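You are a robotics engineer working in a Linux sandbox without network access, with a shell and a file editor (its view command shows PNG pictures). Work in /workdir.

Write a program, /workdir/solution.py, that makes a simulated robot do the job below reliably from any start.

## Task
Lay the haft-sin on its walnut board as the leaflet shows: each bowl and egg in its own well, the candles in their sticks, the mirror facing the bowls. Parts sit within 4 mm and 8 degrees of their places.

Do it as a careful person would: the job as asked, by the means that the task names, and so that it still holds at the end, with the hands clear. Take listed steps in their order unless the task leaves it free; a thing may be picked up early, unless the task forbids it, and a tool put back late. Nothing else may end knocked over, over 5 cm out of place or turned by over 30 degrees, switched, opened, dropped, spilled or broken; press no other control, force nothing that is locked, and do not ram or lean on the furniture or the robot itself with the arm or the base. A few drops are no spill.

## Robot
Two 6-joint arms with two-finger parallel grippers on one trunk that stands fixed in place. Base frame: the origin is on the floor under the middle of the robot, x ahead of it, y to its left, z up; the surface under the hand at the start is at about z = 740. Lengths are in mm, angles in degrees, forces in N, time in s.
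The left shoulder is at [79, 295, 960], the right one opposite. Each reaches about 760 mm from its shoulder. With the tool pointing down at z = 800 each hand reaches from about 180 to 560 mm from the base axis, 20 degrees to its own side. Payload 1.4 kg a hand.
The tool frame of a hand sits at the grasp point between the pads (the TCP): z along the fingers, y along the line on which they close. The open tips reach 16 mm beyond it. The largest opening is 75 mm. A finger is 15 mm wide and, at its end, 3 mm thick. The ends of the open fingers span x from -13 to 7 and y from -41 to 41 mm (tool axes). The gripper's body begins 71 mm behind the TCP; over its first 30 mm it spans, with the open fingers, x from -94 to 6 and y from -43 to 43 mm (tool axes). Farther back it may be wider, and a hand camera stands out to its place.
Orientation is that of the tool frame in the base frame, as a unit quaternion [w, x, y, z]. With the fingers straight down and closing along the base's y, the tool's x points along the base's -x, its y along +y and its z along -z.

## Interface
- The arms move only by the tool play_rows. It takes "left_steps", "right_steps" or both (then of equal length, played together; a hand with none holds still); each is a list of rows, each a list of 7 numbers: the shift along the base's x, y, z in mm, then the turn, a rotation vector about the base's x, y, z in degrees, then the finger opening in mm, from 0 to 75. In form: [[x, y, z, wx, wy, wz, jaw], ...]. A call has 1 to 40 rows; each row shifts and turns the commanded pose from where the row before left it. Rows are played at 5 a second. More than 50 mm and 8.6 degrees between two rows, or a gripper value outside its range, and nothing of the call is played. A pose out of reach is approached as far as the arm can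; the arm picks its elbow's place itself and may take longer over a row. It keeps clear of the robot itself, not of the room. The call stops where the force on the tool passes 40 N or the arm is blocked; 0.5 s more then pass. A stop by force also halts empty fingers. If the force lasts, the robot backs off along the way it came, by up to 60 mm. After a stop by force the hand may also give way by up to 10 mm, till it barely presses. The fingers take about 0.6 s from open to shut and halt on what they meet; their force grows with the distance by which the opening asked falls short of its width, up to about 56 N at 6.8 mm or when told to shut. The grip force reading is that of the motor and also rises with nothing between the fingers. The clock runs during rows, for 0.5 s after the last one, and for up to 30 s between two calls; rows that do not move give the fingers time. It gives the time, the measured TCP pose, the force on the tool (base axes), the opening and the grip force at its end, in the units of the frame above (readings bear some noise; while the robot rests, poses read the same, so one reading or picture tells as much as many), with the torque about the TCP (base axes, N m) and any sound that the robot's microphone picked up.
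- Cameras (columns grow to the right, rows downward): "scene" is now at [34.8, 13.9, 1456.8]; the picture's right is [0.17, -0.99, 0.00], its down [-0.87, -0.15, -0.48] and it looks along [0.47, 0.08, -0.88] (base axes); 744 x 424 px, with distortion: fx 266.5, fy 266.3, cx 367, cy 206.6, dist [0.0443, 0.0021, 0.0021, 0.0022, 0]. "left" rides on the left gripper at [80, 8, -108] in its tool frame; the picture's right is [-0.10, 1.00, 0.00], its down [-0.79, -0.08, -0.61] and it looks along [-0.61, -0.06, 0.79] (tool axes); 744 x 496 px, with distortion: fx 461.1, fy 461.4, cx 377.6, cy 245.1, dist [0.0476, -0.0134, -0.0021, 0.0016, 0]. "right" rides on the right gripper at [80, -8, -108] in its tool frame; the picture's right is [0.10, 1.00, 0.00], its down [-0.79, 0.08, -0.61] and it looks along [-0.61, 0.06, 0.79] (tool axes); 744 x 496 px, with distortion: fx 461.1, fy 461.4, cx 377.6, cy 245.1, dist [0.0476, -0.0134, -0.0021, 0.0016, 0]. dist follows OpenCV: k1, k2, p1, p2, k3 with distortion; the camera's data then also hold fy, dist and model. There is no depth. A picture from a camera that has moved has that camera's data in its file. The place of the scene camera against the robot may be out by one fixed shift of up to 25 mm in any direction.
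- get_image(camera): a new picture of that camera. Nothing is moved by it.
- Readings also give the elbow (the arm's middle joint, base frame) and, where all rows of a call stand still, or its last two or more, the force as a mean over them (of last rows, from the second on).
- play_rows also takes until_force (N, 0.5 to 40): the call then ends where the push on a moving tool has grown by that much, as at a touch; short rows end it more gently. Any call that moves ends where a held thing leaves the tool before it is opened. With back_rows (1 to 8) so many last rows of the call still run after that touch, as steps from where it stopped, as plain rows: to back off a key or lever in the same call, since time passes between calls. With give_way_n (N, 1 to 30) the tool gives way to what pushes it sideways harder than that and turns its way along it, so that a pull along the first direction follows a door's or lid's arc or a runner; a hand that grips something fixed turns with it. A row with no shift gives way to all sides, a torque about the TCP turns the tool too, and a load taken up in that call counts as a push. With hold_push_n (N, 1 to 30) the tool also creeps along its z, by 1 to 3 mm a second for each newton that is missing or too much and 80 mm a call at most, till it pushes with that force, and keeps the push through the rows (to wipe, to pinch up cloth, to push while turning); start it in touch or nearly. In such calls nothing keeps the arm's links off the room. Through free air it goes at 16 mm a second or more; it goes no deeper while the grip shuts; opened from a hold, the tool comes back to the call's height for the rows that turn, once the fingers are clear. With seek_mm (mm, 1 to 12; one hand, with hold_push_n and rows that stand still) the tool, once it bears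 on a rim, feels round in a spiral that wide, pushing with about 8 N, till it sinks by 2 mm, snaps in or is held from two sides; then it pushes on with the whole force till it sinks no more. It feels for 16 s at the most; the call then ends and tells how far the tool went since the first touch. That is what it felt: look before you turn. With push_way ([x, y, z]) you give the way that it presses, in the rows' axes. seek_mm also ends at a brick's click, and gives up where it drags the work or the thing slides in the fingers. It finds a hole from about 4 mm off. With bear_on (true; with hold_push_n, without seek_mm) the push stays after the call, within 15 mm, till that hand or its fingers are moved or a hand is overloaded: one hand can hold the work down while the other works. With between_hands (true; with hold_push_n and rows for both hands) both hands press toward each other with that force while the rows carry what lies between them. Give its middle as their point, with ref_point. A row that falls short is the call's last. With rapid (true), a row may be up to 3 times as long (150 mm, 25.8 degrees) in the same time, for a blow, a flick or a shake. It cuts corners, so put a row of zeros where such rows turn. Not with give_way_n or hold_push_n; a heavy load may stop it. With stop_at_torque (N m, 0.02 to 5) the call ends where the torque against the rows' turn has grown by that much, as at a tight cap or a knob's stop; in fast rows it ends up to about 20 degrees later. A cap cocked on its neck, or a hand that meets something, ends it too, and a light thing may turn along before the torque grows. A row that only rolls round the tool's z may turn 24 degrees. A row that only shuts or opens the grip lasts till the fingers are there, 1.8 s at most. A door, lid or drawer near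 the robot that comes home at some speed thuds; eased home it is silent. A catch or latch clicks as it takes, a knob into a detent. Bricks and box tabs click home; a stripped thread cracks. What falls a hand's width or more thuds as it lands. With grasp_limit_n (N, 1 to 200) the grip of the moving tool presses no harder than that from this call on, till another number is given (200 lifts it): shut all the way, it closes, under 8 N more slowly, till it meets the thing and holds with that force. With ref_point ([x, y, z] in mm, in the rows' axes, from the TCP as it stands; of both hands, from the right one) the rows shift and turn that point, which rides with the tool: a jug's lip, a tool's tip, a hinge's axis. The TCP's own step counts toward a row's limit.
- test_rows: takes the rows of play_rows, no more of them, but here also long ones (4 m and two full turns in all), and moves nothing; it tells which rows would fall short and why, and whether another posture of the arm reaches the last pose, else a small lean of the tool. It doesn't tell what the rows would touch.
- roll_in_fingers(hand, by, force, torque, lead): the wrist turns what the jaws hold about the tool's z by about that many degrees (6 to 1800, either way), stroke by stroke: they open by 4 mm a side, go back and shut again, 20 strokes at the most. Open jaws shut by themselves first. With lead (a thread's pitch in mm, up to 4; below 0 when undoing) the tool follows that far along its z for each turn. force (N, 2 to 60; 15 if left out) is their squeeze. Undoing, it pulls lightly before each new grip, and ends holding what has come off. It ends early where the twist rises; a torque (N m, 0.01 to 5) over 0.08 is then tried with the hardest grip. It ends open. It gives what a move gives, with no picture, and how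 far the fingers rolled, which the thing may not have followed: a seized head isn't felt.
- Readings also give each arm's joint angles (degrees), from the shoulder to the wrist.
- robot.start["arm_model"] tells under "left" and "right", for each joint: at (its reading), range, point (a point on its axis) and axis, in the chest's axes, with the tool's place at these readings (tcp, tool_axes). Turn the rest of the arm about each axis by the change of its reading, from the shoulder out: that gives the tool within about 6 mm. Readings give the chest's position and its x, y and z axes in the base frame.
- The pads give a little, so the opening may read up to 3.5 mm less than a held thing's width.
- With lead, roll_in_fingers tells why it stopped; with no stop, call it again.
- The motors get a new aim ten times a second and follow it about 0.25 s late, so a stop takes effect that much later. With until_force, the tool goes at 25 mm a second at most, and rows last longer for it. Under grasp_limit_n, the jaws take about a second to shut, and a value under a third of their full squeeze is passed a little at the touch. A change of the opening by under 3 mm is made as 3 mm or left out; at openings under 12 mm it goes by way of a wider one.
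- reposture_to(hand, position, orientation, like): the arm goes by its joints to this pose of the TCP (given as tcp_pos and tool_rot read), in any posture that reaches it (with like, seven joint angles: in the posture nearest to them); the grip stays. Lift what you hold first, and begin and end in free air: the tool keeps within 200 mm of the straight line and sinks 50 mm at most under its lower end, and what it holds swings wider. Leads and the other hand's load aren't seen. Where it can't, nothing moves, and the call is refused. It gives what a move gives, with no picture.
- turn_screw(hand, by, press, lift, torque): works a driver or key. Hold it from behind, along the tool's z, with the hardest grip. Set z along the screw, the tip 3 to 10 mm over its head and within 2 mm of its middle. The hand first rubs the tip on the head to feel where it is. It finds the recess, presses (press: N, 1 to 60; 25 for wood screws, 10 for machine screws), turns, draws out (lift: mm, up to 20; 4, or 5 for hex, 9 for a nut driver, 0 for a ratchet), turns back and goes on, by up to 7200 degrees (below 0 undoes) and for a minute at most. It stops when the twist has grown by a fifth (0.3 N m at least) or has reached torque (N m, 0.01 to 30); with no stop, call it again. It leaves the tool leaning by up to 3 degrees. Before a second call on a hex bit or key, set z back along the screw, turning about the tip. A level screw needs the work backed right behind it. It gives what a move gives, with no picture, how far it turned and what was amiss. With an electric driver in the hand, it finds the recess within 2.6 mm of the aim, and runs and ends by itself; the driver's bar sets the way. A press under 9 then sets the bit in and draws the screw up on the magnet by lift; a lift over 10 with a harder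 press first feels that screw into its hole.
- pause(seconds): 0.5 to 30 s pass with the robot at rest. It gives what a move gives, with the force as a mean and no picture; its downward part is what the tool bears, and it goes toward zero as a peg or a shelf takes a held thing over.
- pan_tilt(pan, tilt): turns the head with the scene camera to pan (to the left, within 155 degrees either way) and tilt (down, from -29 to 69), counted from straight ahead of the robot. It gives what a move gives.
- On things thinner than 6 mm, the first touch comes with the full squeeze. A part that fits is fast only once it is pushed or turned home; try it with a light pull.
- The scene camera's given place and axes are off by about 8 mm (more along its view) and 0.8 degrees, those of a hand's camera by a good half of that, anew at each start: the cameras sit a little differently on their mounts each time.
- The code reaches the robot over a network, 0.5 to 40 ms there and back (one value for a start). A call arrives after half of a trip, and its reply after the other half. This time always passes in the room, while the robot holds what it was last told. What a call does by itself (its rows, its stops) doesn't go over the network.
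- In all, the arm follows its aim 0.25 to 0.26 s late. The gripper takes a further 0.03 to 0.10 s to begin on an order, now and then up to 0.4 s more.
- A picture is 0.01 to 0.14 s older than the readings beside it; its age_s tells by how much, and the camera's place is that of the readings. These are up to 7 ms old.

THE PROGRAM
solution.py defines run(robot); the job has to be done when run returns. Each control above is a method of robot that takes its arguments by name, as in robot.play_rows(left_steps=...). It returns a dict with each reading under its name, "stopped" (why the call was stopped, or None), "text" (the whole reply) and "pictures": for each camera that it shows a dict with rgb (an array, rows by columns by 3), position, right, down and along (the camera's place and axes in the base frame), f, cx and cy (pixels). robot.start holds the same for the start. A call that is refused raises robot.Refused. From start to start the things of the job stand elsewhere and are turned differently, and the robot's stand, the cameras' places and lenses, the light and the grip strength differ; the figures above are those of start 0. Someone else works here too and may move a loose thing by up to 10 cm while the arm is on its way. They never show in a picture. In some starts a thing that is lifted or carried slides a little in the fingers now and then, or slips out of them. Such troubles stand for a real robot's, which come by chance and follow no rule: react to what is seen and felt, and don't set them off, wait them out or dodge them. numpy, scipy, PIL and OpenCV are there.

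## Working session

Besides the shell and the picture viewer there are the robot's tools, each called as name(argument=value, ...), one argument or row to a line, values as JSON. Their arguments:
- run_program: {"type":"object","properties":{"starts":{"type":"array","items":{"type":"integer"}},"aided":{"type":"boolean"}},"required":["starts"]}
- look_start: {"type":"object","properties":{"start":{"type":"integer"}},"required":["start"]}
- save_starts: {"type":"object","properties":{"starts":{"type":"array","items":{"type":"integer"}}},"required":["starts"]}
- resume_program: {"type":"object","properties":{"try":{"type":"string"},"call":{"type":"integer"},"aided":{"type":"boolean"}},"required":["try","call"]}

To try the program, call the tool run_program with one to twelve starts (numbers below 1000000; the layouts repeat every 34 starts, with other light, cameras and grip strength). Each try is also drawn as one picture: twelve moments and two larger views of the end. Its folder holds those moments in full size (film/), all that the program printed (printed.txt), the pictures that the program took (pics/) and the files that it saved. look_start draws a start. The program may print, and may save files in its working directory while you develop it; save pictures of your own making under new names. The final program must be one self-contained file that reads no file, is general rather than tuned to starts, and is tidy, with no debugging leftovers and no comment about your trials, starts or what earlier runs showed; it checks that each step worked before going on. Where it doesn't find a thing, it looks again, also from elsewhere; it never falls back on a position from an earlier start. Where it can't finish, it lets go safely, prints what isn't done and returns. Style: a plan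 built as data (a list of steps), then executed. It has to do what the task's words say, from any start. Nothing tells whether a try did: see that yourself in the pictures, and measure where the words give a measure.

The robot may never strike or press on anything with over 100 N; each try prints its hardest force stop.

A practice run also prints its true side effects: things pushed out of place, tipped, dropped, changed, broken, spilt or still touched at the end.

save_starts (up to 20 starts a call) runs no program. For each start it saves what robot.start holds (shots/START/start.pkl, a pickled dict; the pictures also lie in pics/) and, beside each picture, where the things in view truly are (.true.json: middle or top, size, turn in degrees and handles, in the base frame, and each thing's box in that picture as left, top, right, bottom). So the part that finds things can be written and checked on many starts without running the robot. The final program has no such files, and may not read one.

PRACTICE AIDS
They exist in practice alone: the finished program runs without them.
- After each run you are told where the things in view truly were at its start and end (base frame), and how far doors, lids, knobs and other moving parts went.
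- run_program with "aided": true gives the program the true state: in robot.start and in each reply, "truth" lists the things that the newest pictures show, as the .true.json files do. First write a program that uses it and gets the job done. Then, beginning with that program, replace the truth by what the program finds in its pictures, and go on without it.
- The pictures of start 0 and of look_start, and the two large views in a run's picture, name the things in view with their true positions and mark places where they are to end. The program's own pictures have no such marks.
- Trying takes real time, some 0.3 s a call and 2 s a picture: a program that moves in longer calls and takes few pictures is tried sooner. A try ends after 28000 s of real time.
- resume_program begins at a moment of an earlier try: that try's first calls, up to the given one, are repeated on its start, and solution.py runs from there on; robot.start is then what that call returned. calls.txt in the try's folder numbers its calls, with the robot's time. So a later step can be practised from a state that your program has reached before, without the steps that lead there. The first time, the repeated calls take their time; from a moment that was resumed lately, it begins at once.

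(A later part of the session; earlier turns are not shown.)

```bash
cd /workdir; mkdir -p v; cat > mont.py <<'E'
import sys,cv2,numpy as np
def mont(files,out,cols=3,scale=1.0,labels=None):
    ims=[cv2.imread(f) if isinstance(f,str) else f for f in files]
    h=max(i.shape[0] for i in ims); w=max(i.shape[1] for i in ims)
    rows=(len(ims)+cols-1)//cols
    M=np.zeros((rows*h,cols*w,3),np.uint8)
    for k,i in enumerate(ims):
        M[k//cols*h:k//cols*h+i.shape[0],k%cols*w:k%cols*w+i.shape[1]]=i
        if labels: cv2.putText(M,str(labels[k]),(k%cols*w+5,k//cols*h+20),0,0.7,(0,255,255),2)
    if scale!=1: M=cv2.resize(M,None,fx=scale,fy=scale,interpolation=cv2.INTER_AREA if scale<1 else cv2.INTER_CUBIC)
    cv2.imwrite(out,M)
if __name__=='__main__':
    mont(sys.argv[4:],sys.argv[1],int(sys.argv[2]),float(sys.argv[3]),labels=[f.split('/')[-1][:-4] for f in sys.argv[4:]])
E
python3 mont.py v/m.png 3 0.85 shots/{2,3,4,5,6,7,8,9,10,11,12,13}/pics/000_scene.png
```

```text
(no output)
```

View /workdir/v/m.png

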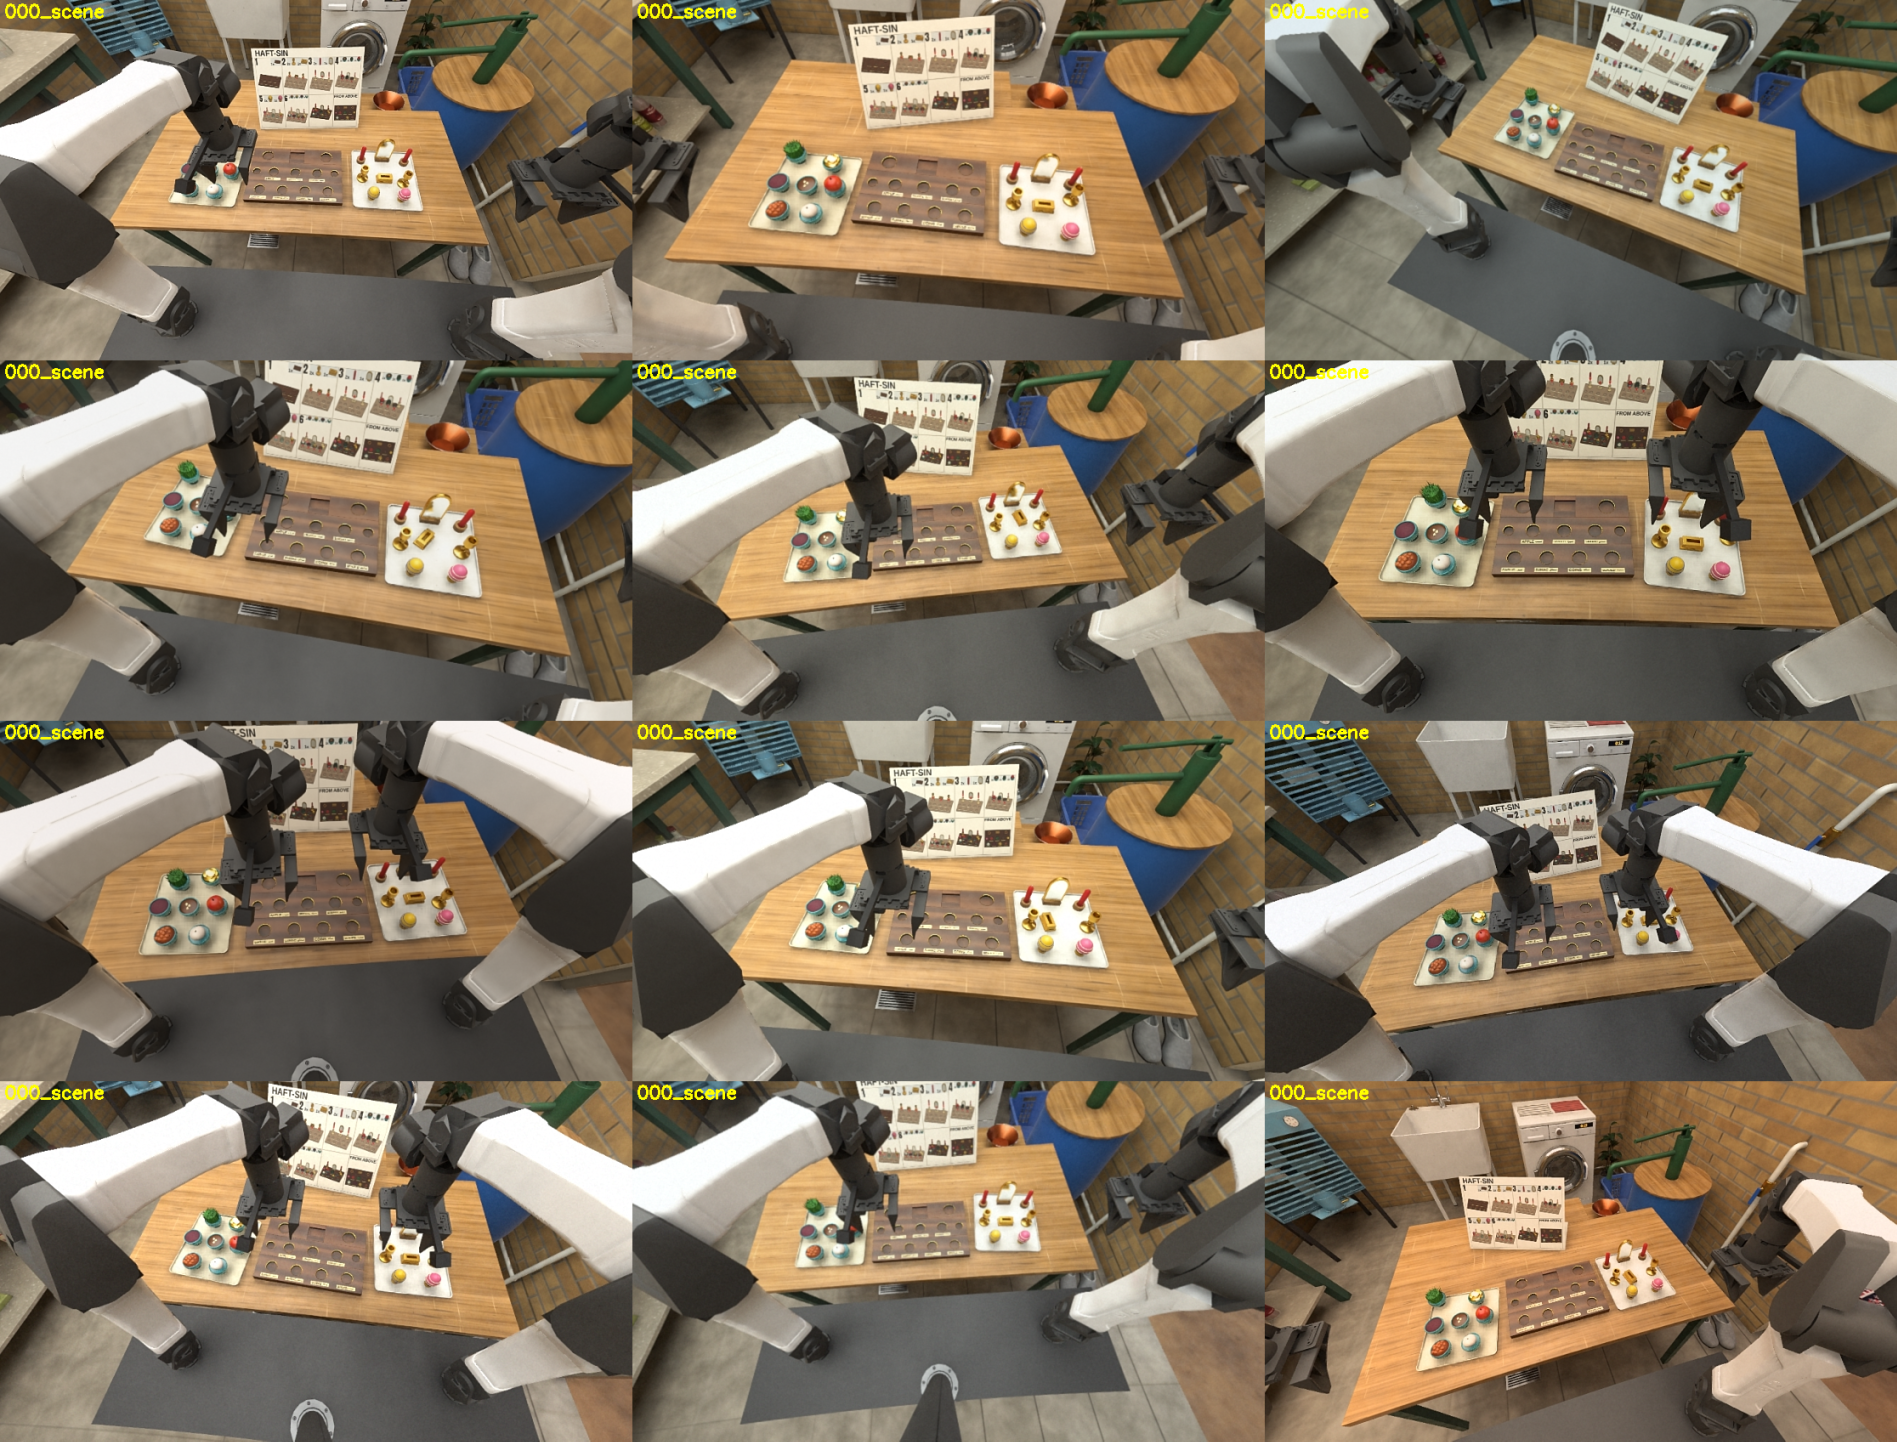

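```bash
cd /workdir; cat > solution.py <<'E'
import numpy as np, pickle
from scipy.spatial.transform import Rotation as Rot
def q2R(q): return Rot.from_quat([q[1],q[2],q[3],q[0]]).as_matrix()
DOWN=np.diag([-1.,1,-1])
def run(robot):
    last=[robot.start]
    log=[]
    def pose(h):
        return np.array(last[0][h+'_tcp_pos']),q2R(last[0][h+'_tool_rot'])
    def go(h,p,R,jaw=75):
        p0,R0=pose(h)
        d=np.array(p)-p0; w=Rot.from_matrix(R@R0.T).as_rotvec(degrees=True)
        n=int(max(np.linalg.norm(d)/30,np.linalg.norm(w)/7))+1
        r=robot.play_rows(**{h+'_steps':[list(d/n)+list(w/n)+[jaw]]*n})
        last[0]=r
        p1,R1=pose(h)
        print(h,'want',np.round(p),'err',np.round(p1-p,1),np.round(Rot.from_matrix(R1@R.T).as_rotvec(degrees=True),1),r['stopped'],r['time_s'],list(r['pictures']))
        return r
    def E(pitch=0,yaw=0): return Rot.from_euler('z',yaw,degrees=True).as_matrix()@Rot.from_euler('y',-pitch,degrees=True).as_matrix()@DOWN
    def pic(c):
        r=robot.get_image(camera=c); log.append(r); return r
    r=go('left',[300,450,1000],E()); print(r['text'])
    r=pic('scene'); print(r['text']); print(r.keys())
    for y in (-20,80,180):
        for z,x in ((900,600),(980,620)):
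            go('right',[x,y,z],E(35,10)); pic('right')
    go('right',[300,-300,1000],E()); pic('right')
    pickle.dump(log,open('log.pkl','wb'))
E
```

```text
(no output)
```

run_program(
  starts=[0],
  aided=true,
)

```text
start 0: the program ran to its end; ended at 12 s after 16 calls; force stops 0; side effects: none; picture: runs/004_start0/film.png
truly, at the start (base frame, mm): walnut haft-sin board middle [420.0, 90.0, 751.0], turned -90.0 degrees; garlic bowl middle [328.0, 362.0, 772.0], turned -81.0 degrees; sumac bowl middle [391.0, 494.0, 764.0], turned -81.0 degrees; coin bowl middle [490.0, 387.0, 766.0], turned -81.0 degrees; oleaster bowl middle [315.0, 447.0, 768.0], turned -81.0 degrees; apple bowl middle [415.0, 340.0, 779.0], turned -81.0 degrees; sprout bowl middle [473.0, 492.0, 774.0], turned -104.0 degrees; pudding bowl middle [403.0, 417.0, 762.0], turned -81.0 degrees; pink painted egg ornament middle [322.0, -264.0, 776.0], turned -92.0 degrees; brass candlestick middle [405.0, -139.0, 778.0], turned -92.0 degrees; red candle middle [485.0, -140.0, 786.0], turned -92.0 degrees; yellow painted egg ornament middle [326.0, -164.0, 776.0], turned -92.0 degrees; brass candlestick middle [399.0, -295.0, 778.0], turned -92.0 degrees; red candle middle [479.0, -300.0, 786.0], turned -92.0 degrees; brass mirror foot middle [422.0, -213.0, 756.0], turned -56.0 degrees; arched mirror middle [495.0, -221.0, 801.0], turned -92.0 degrees
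truly, at the end (base frame, mm): walnut haft-sin board middle [420.0, 90.0, 751.0], turned -90.0 degrees; garlic bowl middle [328.0, 362.0, 772.0], turned -81.0 degrees; sumac bowl middle [391.0, 494.0, 764.0], turned -81.0 degrees; coin bowl middle [490.0, 387.0, 766.0], turned -81.0 degrees; oleaster bowl middle [315.0, 447.0, 768.0], turned -81.0 degrees; apple bowl middle [415.0, 340.0, 779.0], turned -81.0 degrees; sprout bowl middle [473.0, 492.0, 774.0], turned -104.0 degrees; pudding bowl middle [403.0, 417.0, 762.0], turned -81.0 degrees; pink painted egg ornament middle [322.0, -264.0, 776.0], turned -92.0 degrees; brass candlestick middle [405.0, -139.0, 778.0], turned -92.0 degrees; red candle middle [485.0, -140.0, 786.0], turned -92.0 degrees; yellow painted egg ornament middle [326.0, -164.0, 776.0], turned -92.0 degrees; brass candlestick middle [399.0, -295.0, 778.0], turned -92.0 degrees; red candle middle [479.0, -300.0, 786.0], turned -92.0 degrees; brass mirror foot middle [422.0, -213.0, 756.0], turned -56.0 degrees; arched mirror middle [495.0, -221.0, 801.0], turned -92.0 degrees
left want [ 300  450 1000] err [-5.8 -6.3  1. ] [0.  0.7 1.1] None 2.2 []
time_s: 2.2
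left_tcp_pos: [294.2, 443.7, 1001.0]
left_tool_rot: [-0.006, -0.01, 1.0, 0.0]
left_wrist_force: [-2.3, -1.9, -1.9]
left_moment: [-0.02, 0.08, 0.02]
left_gripper_width: 75.0
left_finger_force: 0.1
left_joint angles: [-27.3, 9.8, 0.0, 89.4, 81.5, 90.3, -26.1]
left_elbow: [118.1, 330.0, 1220.1]
right_tcp_pos: [264.2, -58.3, 1005.7]
right_tool_rot: [-0.001, -0.01, 1.0, 0.01]
right_wrist_force: [0.2, 0.2, -0.1]
right_moment: [-0.03, 0.01, 0.0]
right_gripper_width: 75.0
right_finger_force: 0.2
right_joint angles: [43.9, 16.2, 0.0, 80.2, 82.9, 89.0, 42.7]
right_elbow: [128.0, -235.1, 1213.1]
left joints allow a turn about the tool's z of: [90.0, -150.0]
chest position: [0.1, 0.0, 960.1]
chest axes: [[1.0, 0.0, 0.0], [0.0, 1.0, 0.0], [0.0, 0.0, 1.0]]
head pan, tilt: [9.8, 61.4]
taken
dict_keys(['stopped', 'text', 'taken', 'truth', 'pictures'])
right want [600 -20 900] err [-5.1  3.9 14.6] [ 1.8 -0.4 -0.2] None 5.2 []
right want [620 -20 980] err [-23.9   4.3 -70.6] [ 1.5 -0.3 -0.2] None 5.9 []
right want [600  80 900] err [ -0.7 -93.7  10.9] [ 2.  -1.  -0.1] None 6.7 []
right want [620  80 980] err [-20.1 -93.  -67.9] [ 2.2 -1.3 -0.1] None 7.4 []
right want [600 180 900] err [  -0.5 -192.2   11.3] [ 1.9 -1.3 -0. ] None 8.1 []
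right want [620 180 980] err [ -20.7 -192.3  -68.8] [ 1.9 -1.2 -0. ] None 8.8 []
right want [ 300 -300 1000] err [  5.9  -3.7 -17.2] [-2.2  0.1 -0.2] None 12.4 []
```

```bash
cd /workdir; ls -R runs/004_start0 | head -70; cat runs/004_start0/calls.txt | cut -c1-400; python3 mont.py v/m.png 2 1 runs/004_start0/pics/*right.png
```

```text
runs/004_start0:
calls.txt
film
film.png
log.pkl
pics
printed.txt
solution.py

runs/004_start0/film:
00_0s.png
01_0s.png
02_2s.png
03_2s.png
04_2s.png
05_7s.png
06_7s.png
07_12s.png
08_12s.png
09_12s.png
10_12s.png
11_12s.png

runs/004_start0/pics:
000_left.json
000_left.png
000_right.json
000_right.png
000_scene.json
000_scene.png
002_scene.json
002_scene.png
004_right.json
004_right.png
006_right.json
006_right.png
008_right.json
008_right.png
011_right.json
011_right.png
013_right.json
013_right.png
015_right.json
015_right.png
018_right.json
018_right.png
1 2.2 s play_rows
2 2.2 s get_image
3 5.2 s play_rows
4 5.2 s get_image
5 5.9 s play_rows
6 5.9 s get_image
7 6.7 s play_rows
8 6.7 s get_image
9 7.4 s play_rows
10 7.4 s get_image
11 8.1 s play_rows
12 8.1 s get_image
13 8.8 s play_rows
14 8.8 s get_image
15 12.4 s play_rows
16 12.4 s get_image
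```

View /workdir/runs/004_start0/film.png

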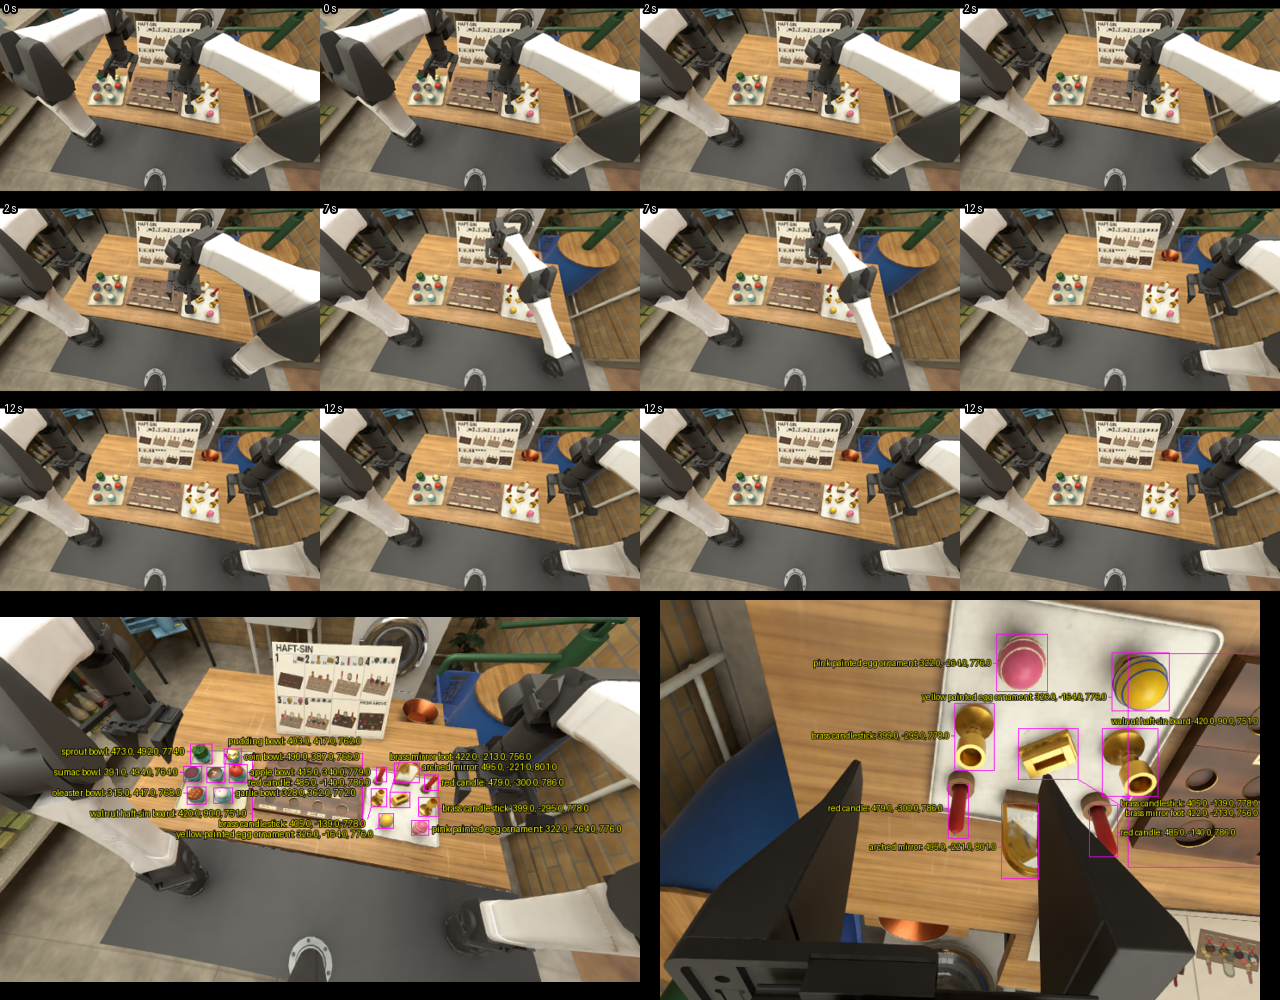

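View /workdir/v/m.png

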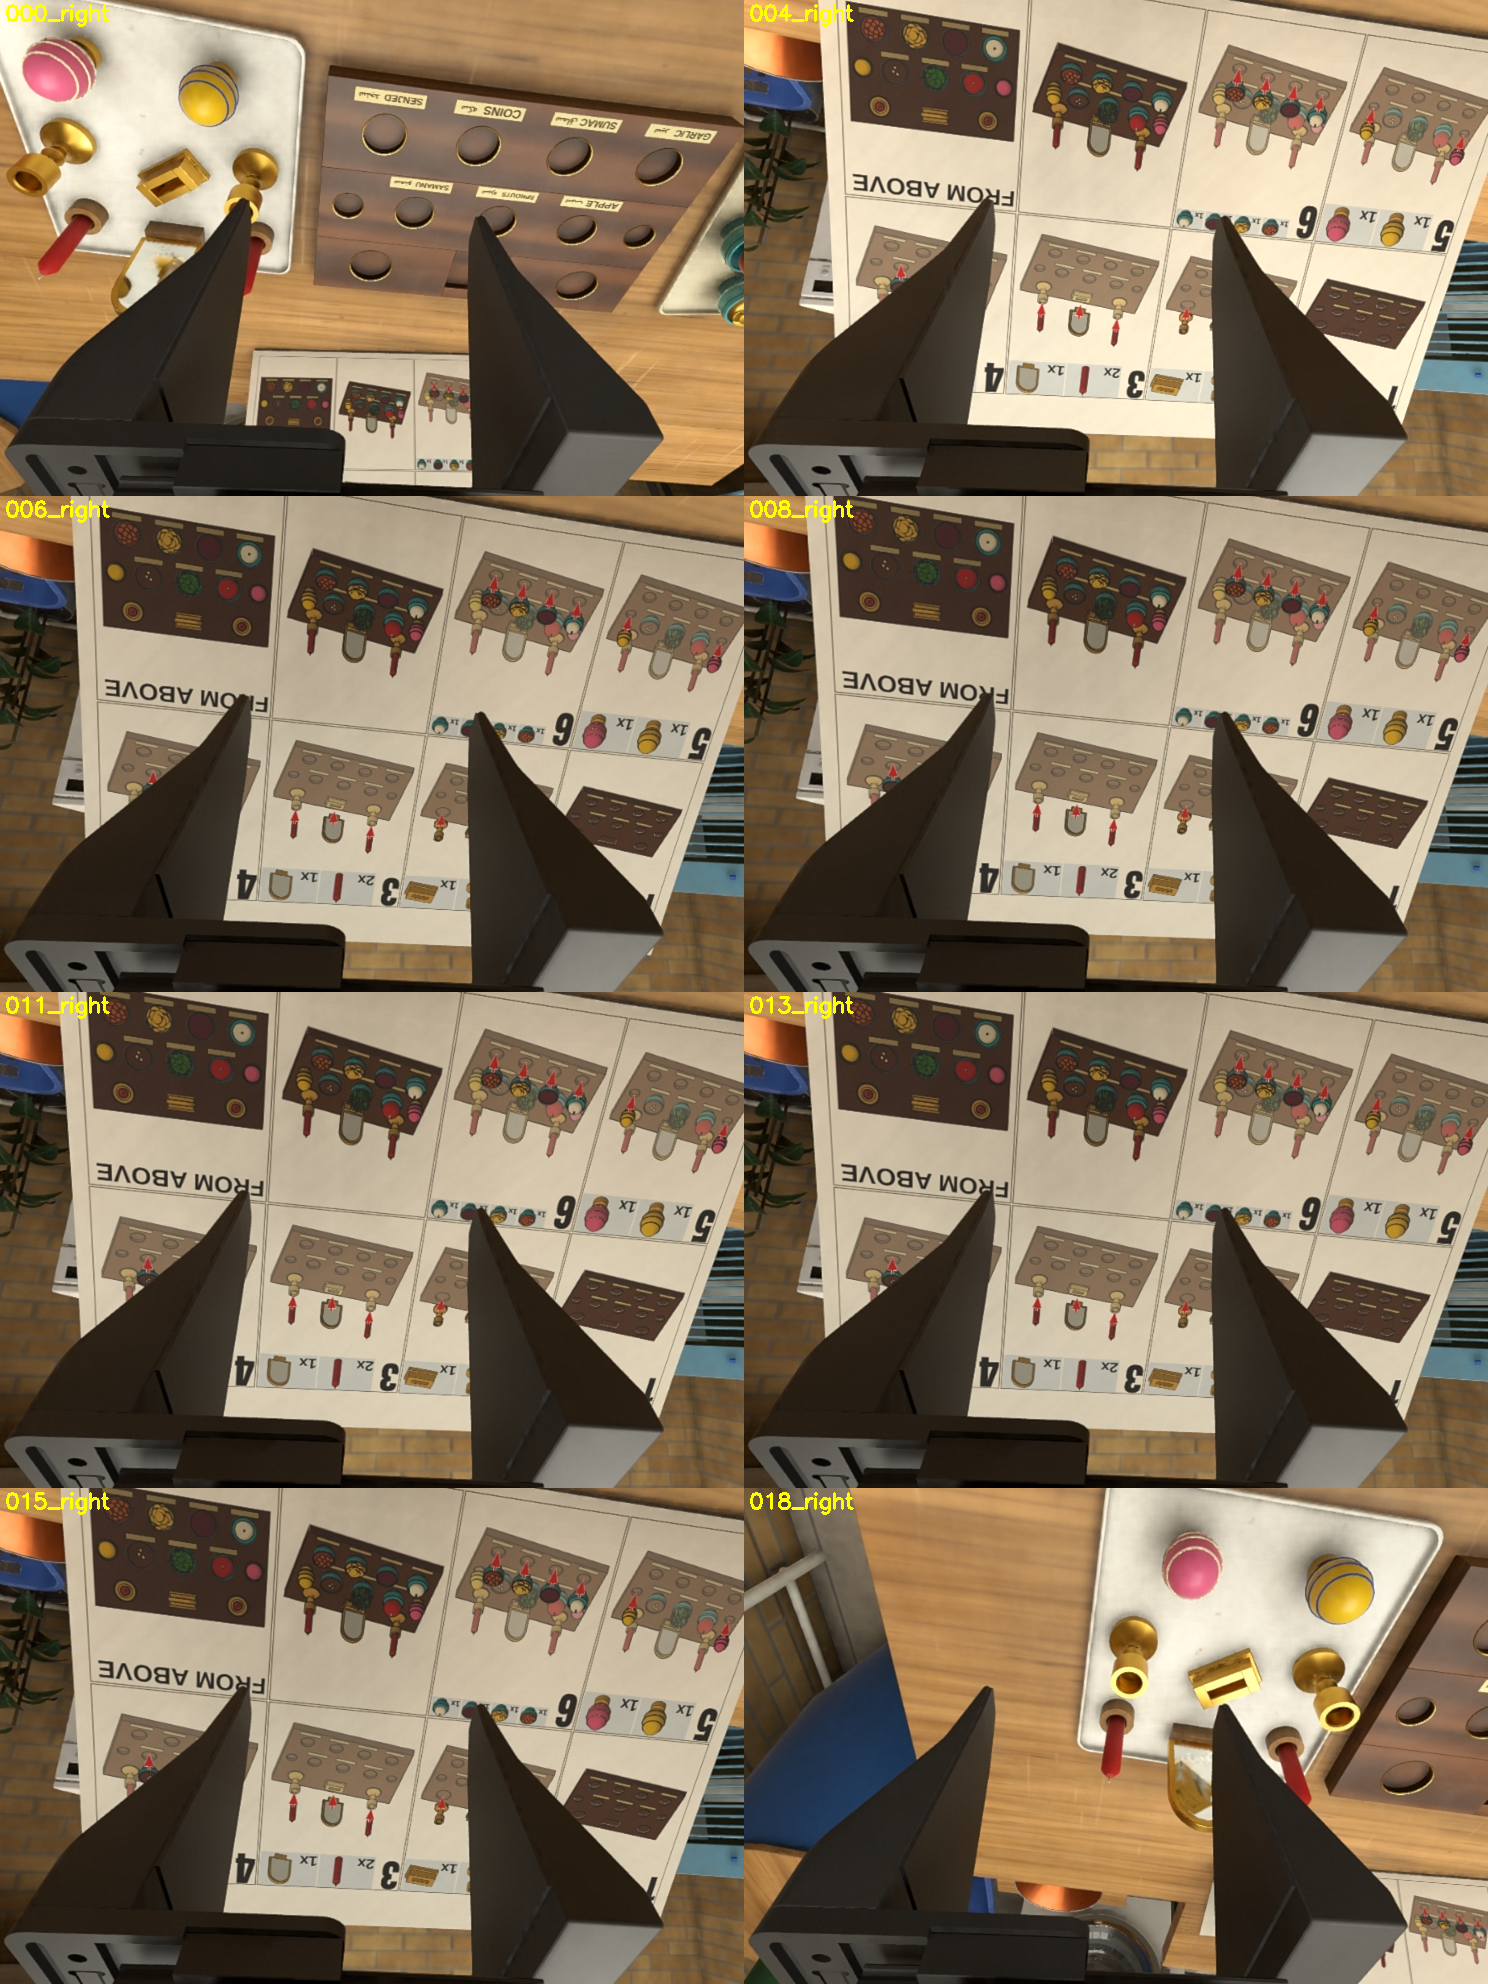

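```bash
cd /workdir; cat > kin.py <<'E'
import numpy as np, pickle
from scipy.spatial.transform import Rotation as Rot
def q2R(q): return Rot.from_quat([q[1],q[2],q[3],q[0]]).as_matrix()
def rv(v): return Rot.from_rotvec(v).as_matrix()
def zero_model(m):
    P=np.array(m['point']);A=np.array(m['axis']);at=np.radians(m['at'])
    tcp=np.array(m['tcp']);R=np.array(m['tool_axes']).T
    P=P.copy();A=A.copy()
    for j in range(7):
        if j==2: continue
        Q=rv(-at[j]*A[j]/np.linalg.norm(A[j]))
        P[j+1:]=(P[j+1:]-P[j])@Q.T+P[j];A[j+1:]=A[j+1:]@Q.T
        tcp=Q@(tcp-P[j])+P[j];R=Q@R
    return P,A,tcp,R
if __name__=='__main__':
    np.set_printoptions(precision=3,suppress=True)
    for s in (0,5):
      st=pickle.load(open(f'shots/{s}/start.pkl','rb'))
      for h in ('left','right'):
        P,A,t,R=zero_model(st['arm_model'][h]); print(h);print(np.c_[P,A]);print(t);print(R)
E
python3 kin.py
```

```text
left
[[ 60.    300.    -40.9     0.      0.     -1.   ]
 [ 79.985 300.001  -0.     -0.      1.      0.   ]
 [ 79.985 300.001  -0.      0.      0.      0.   ]
 [ 79.953 299.957 263.999  -0.      1.      0.   ]
 [ 19.911 300.032 509.032  -0.      1.     -0.   ]
 [-19.544 300.032 583.034  -1.      0.     -0.   ]
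 [ 19.877 264.722 583.058   0.      1.     -0.   ]]
[ 63.918 133.659 583.022]
[[ 1. -0. -0.]
 [-0.  0. -1.]
 [ 0.  1.  0.]]
right
[[  60.    -300.     -40.9      0.       0.       1.   ]
 [  80.014 -299.948    0.      -0.       1.       0.   ]
 [  80.014 -299.948    0.       0.       0.       0.   ]
 [  79.989 -299.947  264.015   -0.       1.      -0.   ]
 [  20.006 -299.931  509.009   -0.       1.      -0.   ]
 [ -19.511 -299.968  582.919    1.       0.       0.   ]
 [  19.996 -264.563  582.912   -0.       1.       0.   ]]
[  63.937 -133.628  582.968]
[[ 1.  0. -0.]
 [ 0.  0.  1.]
 [ 0. -1.  0.]]
left
[[ 60.    300.    -40.9     0.      0.     -1.   ]
 [ 80.003 299.953   0.     -0.      1.      0.   ]
 [ 80.003 299.953   0.      0.      0.      0.   ]
 [ 79.993 299.921 264.025  -0.      1.     -0.   ]
 [ 20.049 299.971 509.002  -0.      1.     -0.   ]
 [-19.488 299.942 582.976  -1.     -0.      0.   ]
 [ 20.021 264.6   583.018  -0.      1.     -0.   ]]
[ 63.993 133.587 582.984]
[[ 1.  0.  0.]
 [ 0.  0. -1.]
 [-0.  1.  0.]]
right
[[  60.    -300.     -40.9      0.       0.       1.   ]
 [  80.    -299.923   -0.       0.       1.       0.   ]
 [  80.    -299.923   -0.       0.       0.       0.   ]
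 [  80.049 -299.961  264.005    0.       1.       0.   ]
 [  20.026 -300.011  508.967    0.       1.       0.   ]
 [ -19.477 -299.973  582.981    1.      -0.      -0.   ]
 [  20.02  -264.676  582.954    0.       1.       0.   ]]
[  64.067 -133.689  583.043]
[[ 1. -0.  0.]
 [-0.  0.  1.]
 [-0. -1.  0.]]
```

```bash
cd /workdir; cat > kin.py <<'E'
import numpy as np, pickle
from scipy.spatial.transform import Rotation as Rot
def q2R(q): return Rot.from_quat([q[1],q[2],q[3],q[0]]).as_matrix()
def rv(v):
    v=np.asarray(v,float);a=np.sqrt(v@v)
    K=np.array([[0,-v[2],v[1]],[v[2],0,-v[0]],[-v[1],v[0],0]])
    if a<1e-9: return np.eye(3)+K
    return np.eye(3)+np.sin(a)/a*K+(1-np.cos(a))/a**2*K@K
def lg(R): return Rot.from_matrix(R).as_rotvec()
DOWN=np.diag([-1.,1,-1])
def E(pitch=0,yaw=0,roll=0):
    return rv([0,0,np.radians(yaw)])@rv([0,-np.radians(pitch),0])@rv([0,0,np.radians(roll)])@DOWN
LO=np.radians([-148,-88,2,-88,2,-118]);HI=np.radians([173,118,175,88,178,118])
class Kin:
    def __init__(s,hand):
        g=s.g=1 if hand=='left' else -1
        s.P=np.array([[60,300*g,919.1],[80,300*g,960],[80,300*g,1224],[20,300*g,1469],[-19.5,300*g,1543],[20,264.6*g,1543]],float)
        s.A=np.array([[0,0,-g],[0,1,0],[0,1,0],[0,1,0],[-g,0,0],[0,1,0]],float)
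        s.t=np.array([64,133.6*g,1543.]);s.R=np.array([[1,0,0],[0,0,-g],[0,g,0]],float)
    def chain(s,q):
        R=np.eye(3);t=np.zeros(3);P=[];A=[];Rs=[]
        for j in range(6):
            p=R@s.P[j]+t;a=R@s.A[j];P.append(p);A.append(a)
            Q=rv(a*q[j]);R=Q@R;t=Q@(t-p)+p;Rs.append((R,t))
        return R@s.t+t,R@s.R,np.array(P),np.array(A),Rs
    def fk(s,q): return s.chain(q)[:2]
    def jac(s,q):
        p,R,P,A,_=s.chain(q)
        return np.r_[np.cross(A,p-P).T,A.T]
    def ik(s,p,R):
        g=s.g
        W=p-166.4*R[:,2]-44*R[:,0]
        az=np.arctan2(W[1]-300*g,W[0]-60);r=np.hypot(W[0]-60,W[1]-300*g)-20;z=W[2]-960
        M=rv([0,0,-az])@R;t=M[:,2]
        q6=np.arccos(np.clip(-g*t[1],-1,1))
        th=np.arctan2(-t[0],-t[2]);th=(np.pi+th*1)%(2*np.pi)
        th=np.arctan2(t[0],t[2])%(2*np.pi)
        r5=r-74*np.sin(th);z5=z-74*np.cos(th)
        L1,L2=264,np.hypot(60,245);D=np.hypot(r5,z5)
        c=(D*D-L1*L1-L2*L2)/(2*L1*L2)
        if abs(c)>1: return None
        e=np.arccos(c)
        q2=np.arctan2(r5,z5)-np.arctan2(L2*np.sin(e),L1+L2*c)
        q4=e+np.arctan2(60,245);q5=th-q2-q4
        q=np.array([-g*az,q2,q4,q5,q6,0.])
        p0,R0,P,A,_=s.chain(q)
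        q[5]=lg(R@R0.T)@A[5]
        return q
def jq(r,h): return np.radians(np.array(r[h+'_joint angles'])[[0,1,3,4,5,6]])
if __name__=='__main__':
    np.set_printoptions(precision=2,suppress=True)
    for s in (0,5,13):
      st=pickle.load(open(f'shots/{s}/start.pkl','rb'))
      for h in ('left','right'):
        K=Kin(h);q=jq(st,h);p,R=K.fk(q)
        print(p-st[h+'_tcp_pos'],np.degrees(lg(R@q2R(st[h+'_tool_rot']).T)),np.degrees(K.ik(np.array(st[h+'_tcp_pos']),q2R(st[h+'_tool_rot']))-q))
    K=Kin('right')
    print(np.degrees(K.ik(np.array([600,-20,900.]),E(35,10))),K.ik(np.array([620,-20,980.]),E(35,10)))
    for z in (780,830,880,930,1000):
      for roll in (0,45,90):
        o=[]
        for pitch in (-30,-15,0,10,20,30,40,50):
            ok=[r for r in range(100,800,5) if (q:=K.ik(np.array([60.+r,-300,z]),E(pitch,0,roll))) is not None and (q>LO).all() and (q<HI).all()]
            o.append((min(ok),max(ok)) if ok else None)
        print(z,roll,o)
E
python3 kin.py
```

```text
[ 0.2  -0.05  0.01] [-0.1  -0.09 -0.06] [ 0.03  0.05 -0.05  0.1   0.08  0.09]
[-0.03 -0.35 -0.1 ] [ 0.06  0.06 -0.04] [ 0.08  0.07 -0.12  0.05  0.09  0.04]
[-0.06 -0.19 -0.27] [ 0.07  0.15 -0.02] [-0.04 -0.15  0.08 -0.09 -0.   -0.02]
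[ 0.25 -0.08 -0.01] [-0.02 -0.01 -0.02] [-0.01 -0.04  0.05  0.01 -0.01 -0.04]
[-0.12  0.14 -0.03] [ 0.06 -0.12 -0.  ] [ 0.03  0.13 -0.13  0.13 -0.    0.03]
[-0.2  -0.07 -0.43] [ 0.09 -0.04 -0.01] [ 0.09 -0.   -0.09  0.06  0.09  0.08]AttributeError: 'NoneType' object has no attribute 'degrees'

The above exception was the direct cause of the following exception:

Traceback (most recent call last):
  File "/workdir/kin.py", line 58, in <module>
    print(np.degrees(K.ik(np.array([600,-20,900.]),E(35,10))),K.ik(np.array([620,-20,980.]),E(35,10)))
          ~~~~~~~~~~^^^^^^^^^^^^^^^^^^^^^^^^^^^^^^^^^^^^^^^^^
TypeError: loop of ufunc does not support argument 0 of type NoneType which has no callable degrees method
```

```bash
cd /workdir; sed -i '/E(35,10)/d' kin.py; python3 kin.py | tail -15
```

```text
780 0 [(100, 350), (100, 425), (100, 485), (100, 530), (125, 570), (175, 615), (220, 655), (265, 690)]
780 45 [(100, 355), (100, 435), (100, 500), (100, 540), (135, 585), (185, 625), (230, 665), (270, 695)]
780 90 [(100, 375), (100, 460), (100, 530), (115, 570), (165, 610), (215, 650), (255, 685), (280, 715)]
830 0 [(100, 325), (100, 405), (100, 480), (100, 520), (100, 565), (100, 605), (120, 650), (240, 685)]
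830 45 [(100, 330), (100, 415), (100, 490), (100, 530), (100, 575), (100, 620), (100, 660), (250, 695)]
830 90 [(100, 345), (100, 440), (100, 520), (100, 560), (100, 605), (100, 645), (230, 685), (280, 715)]
880 0 [(100, 285), (100, 380), (100, 460), (100, 505), (100, 550), (100, 595), (100, 635), (145, 680)]
880 45 [(100, 290), (100, 385), (100, 475), (100, 520), (100, 560), (100, 605), (100, 650), (100, 690)]
880 90 [(100, 300), (100, 410), (100, 505), (100, 550), (100, 595), (100, 635), (100, 675), (100, 710)]
930 0 [(100, 220), (100, 330), (100, 430), (100, 485), (100, 530), (100, 575), (100, 620), (120, 665)]
930 45 [(100, 215), (100, 340), (100, 445), (100, 500), (100, 545), (100, 590), (100, 635), (110, 675)]
930 90 [(100, 200), (100, 355), (100, 475), (100, 530), (100, 575), (100, 620), (105, 665), (120, 700)]
1000 0 [None, None, (100, 350), (100, 435), (100, 490), (100, 540), (100, 590), (100, 635)]
1000 45 [None, None, (105, 365), (100, 445), (100, 505), (100, 555), (100, 600), (115, 650)]
1000 90 [None, None, (130, 395), (105, 480), (100, 540), (105, 590), (120, 635), (135, 680)]
```

```bash
cd /workdir; df -h . | tail -1; sed '/^if __name__/,$d' kin.py > base.txt; cat base.txt > solution.py; cat >> solution.py <<'E'
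def run(robot):
    np.set_printoptions(precision=1,suppress=True,linewidth=200)
    h='right';K=Kin(h)
    st=robot.start
    cmd=[np.array(st[h+'_tcp_pos']),q2R(st[h+'_tool_rot'])]
    log=[]
    def step(d,w=(0,0,0),n=1,tag='',jaw=75,**kw):
        d=np.array(d,float);w=np.array(w,float)
        r=robot.play_rows(**{h+'_steps':[list(d/n)+list(w/n)+[jaw]]*n},**kw)
        cmd[0]=cmd[0]+d;cmd[1]=rv(np.radians(w))@cmd[1]
        p=np.array(r[h+'_tcp_pos']);R=q2R(r[h+'_tool_rot'])
        qc=K.ik(*cmd);q=K.ik(p,R)
        print(tag,d,'p',p,'e',p-cmd[0],np.degrees(lg(R@cmd[1].T)),'qe',np.round(np.degrees(q-qc),2).tolist(),'F',r[h+'_wrist_force'],r['time_s'],r['stopped'] or '')
        return r
    def go(p,R):
        d=np.array(p)-cmd[0];w=np.degrees(lg(R@cmd[1].T))
        return step(d,w,int(max(np.linalg.norm(d)/30,np.linalg.norm(w)/7))+1,'go')
    go([450,-150,920],E(15,10))
    step([0,0,0]);step([0,0,0],n=5)
    for ax in range(3):
        for sg,k in ((1,5),(-1,8)):
            for i in range(k): step(np.eye(3)[ax]*2*sg)
    go([450,-150,980],E(15,10));go([450,-150,920],E(15,10))
    go([520,-50,980],E(25,10));r=go([520,-50,900],E(25,10))
    r=step([0,0,-20],n=4,until_force=10);print(r['text'])
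    r=step([0,0,0],n=3);print(r['text'])
    r=step([200,0,0],n=8);print(r['text'])
    print(robot.test_rows(right_steps=[[100,0,0,0,0,0,75]]))
E
```

```text
/dev/vda        252G  1.6G   80G   2% /
```

run_program(
  starts=[1],
)

```text
start 1: the program crashed; ended at 41 s after 49 calls; force stops 0; side effects: none; picture: runs/005_start1/film.png
truly, at the start (base frame, mm): walnut haft-sin board middle [416.0, 93.0, 751.0], turned -95.0 degrees; garlic bowl middle [332.0, 369.0, 772.0], turned -90.0 degrees; sumac bowl middle [415.0, 489.0, 764.0], turned -90.0 degrees; coin bowl middle [496.0, 368.0, 766.0], turned -90.0 degrees; oleaster bowl middle [332.0, 455.0, 768.0], turned -90.0 degrees; apple bowl middle [414.0, 333.0, 779.0], turned -90.0 degrees; sprout bowl middle [508.0, 498.0, 774.0], turned -88.0 degrees; pudding bowl middle [414.0, 411.0, 762.0], turned -90.0 degrees; pink painted egg ornament middle [337.0, -275.0, 776.0], turned -90.0 degrees; brass candlestick middle [415.0, -147.0, 778.0], turned -90.0 degrees; red candle middle [495.0, -145.0, 786.0], turned -90.0 degrees; yellow painted egg ornament middle [337.0, -175.0, 776.0], turned -90.0 degrees; brass candlestick middle [415.0, -303.0, 778.0], turned -90.0 degrees; red candle middle [495.0, -305.0, 786.0], turned -90.0 degrees; brass mirror foot middle [427.0, -234.0, 756.0], turned -101.0 degrees; arched mirror middle [508.0, -225.0, 801.0], turned -90.0 degrees
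truly, at the end (base frame, mm): walnut haft-sin board middle [416.0, 93.0, 751.0], turned -95.0 degrees; garlic bowl middle [332.0, 369.0, 772.0], turned -90.0 degrees; sumac bowl middle [415.0, 489.0, 764.0], turned -90.0 degrees; coin bowl middle [496.0, 368.0, 766.0], turned -90.0 degrees; oleaster bowl middle [332.0, 455.0, 768.0], turned -90.0 degrees; apple bowl middle [414.0, 333.0, 779.0], turned -90.0 degrees; sprout bowl middle [508.0, 498.0, 774.0], turned -88.0 degrees; pudding bowl middle [414.0, 411.0, 762.0], turned -90.0 degrees; pink painted egg ornament middle [337.0, -275.0, 776.0], turned -90.0 degrees; brass candlestick middle [415.0, -147.0, 778.0], turned -90.0 degrees; red candle middle [495.0, -145.0, 786.0], turned -90.0 degrees; yellow painted egg ornament middle [337.0, -175.0, 776.0], turned -90.0 degrees; brass mirror foot middle [427.0, -234.0, 756.0], turned -101.0 degrees; arched mirror middle [508.0, -225.0, 801.0], turned -90.0 degrees; white candle tray middle [420.0, -225.0, 750.0], turned -90.0 degrees; haft-sin leaflet middle [786.0, 172.0, 873.0], turned -105.0 degrees
time_s: 39.2
left_tcp_pos: [327.4, 227.1, 1004.8]
left_tool_rot: [0.009, 0.004, 1.0, 0.003]
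left_wrist_force: [-0.1, 1.1, 0.0]
left_moment: [0.0, 0.02, -0.02]
left_gripper_width: 75.0
left_finger_force: 0.0
left_joint angles: [13.5, 9.9, 0.0, 88.0, 81.2, 90.5, 13.0]
left_elbow: [124.0, 285.1, 1220.1]
right_tcp_pos: [515.3, -49.5, 866.0]
right_tool_rot: [0.193, -0.094, 0.977, 0.018]
right_wrist_force: [5.9, 2.9, -0.2]
right_moment: [0.02, 0.07, 0.07]
right_gripper_width: 75.0
right_finger_force: 0.0
right_joint angles: [29.7, 49.5, 0.0, 60.1, 49.2, 97.1, 17.4]
right_elbow: [252.0, -191.0, 1130.9]
right joints allow a turn about the tool's z of: [100.0, -140.0]
chest position: [-0.0, -0.1, 959.9]
chest axes: [[1.0, 0.0, 0.0], [0.0, 1.0, 0.0], [0.0, 0.0, 1.0]]
head pan, tilt: [16.7, 62.0]
 [0. 0. 0.] p [516.1 -49.1 865.5] e [ -3.9   0.9 -14.5] [-0.5  2.5  0.9] qe [0.0, 2.36, -1.43, 1.41, -1.05, -0.51] F [5.5, 2.9, 1.3] 40.3 
time_s: 40.3
left_tcp_pos: [327.4, 227.1, 1004.8]
left_tool_rot: [0.009, 0.004, 1.0, 0.003]
left_wrist_force: [0.1, -0.2, 0.0]
left_mean force: [0.13, 0.01, -0.11]
left_moment: [0.01, 0.01, 0.02]
left_gripper_width: 75.0
left_finger_force: 0.0
left_joint angles: [13.5, 9.9, 0.0, 88.0, 81.2, 90.5, 13.0]
left_elbow: [124.0, 285.1, 1220.1]
right_tcp_pos: [516.1, -49.1, 865.5]
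right_tool_rot: [0.194, -0.093, 0.976, 0.018]
right_wrist_force: [5.5, 2.9, 1.3]
right_mean force: [5.78, 3.04, 0.61]
right_moment: [0.03, 0.12, 0.07]
right_gripper_width: 75.0
right_finger_force: 0.0
right_joint angles: [29.6, 49.5, 0.0, 60.3, 48.8, 97.1, 17.4]
right_elbow: [252.0, -191.0, 1130.9]
right joints allow a turn about the tool's z of: [100.0, -140.0]
chest position: [-0.0, -0.1, 959.9]
chest axes: [[1.0, 0.0, 0.0], [0.0, 1.0, 0.0], [0.0, 0.0, 1.0]]
head pan, tilt: [16.7, 62.0]
Traceback (most recent call last):
  File "solution.py", line 76, in run
    r=step([200,0,0],n=8);print(r['text'])
  File "solution.py", line 62, in step
    print(tag,d,'p',p,'e',p-cmd[0],np.degrees(lg(R@cmd[1].T)),'qe',np.round(np.degrees(q-qc),2).tolist(),'F',r[h+'_wrist_force'],r['time_s'],r['stopped'] or '')
                                                                                       ~^~~
TypeError: unsupported operand type(s) for -: 'float' and 'NoneType'
```

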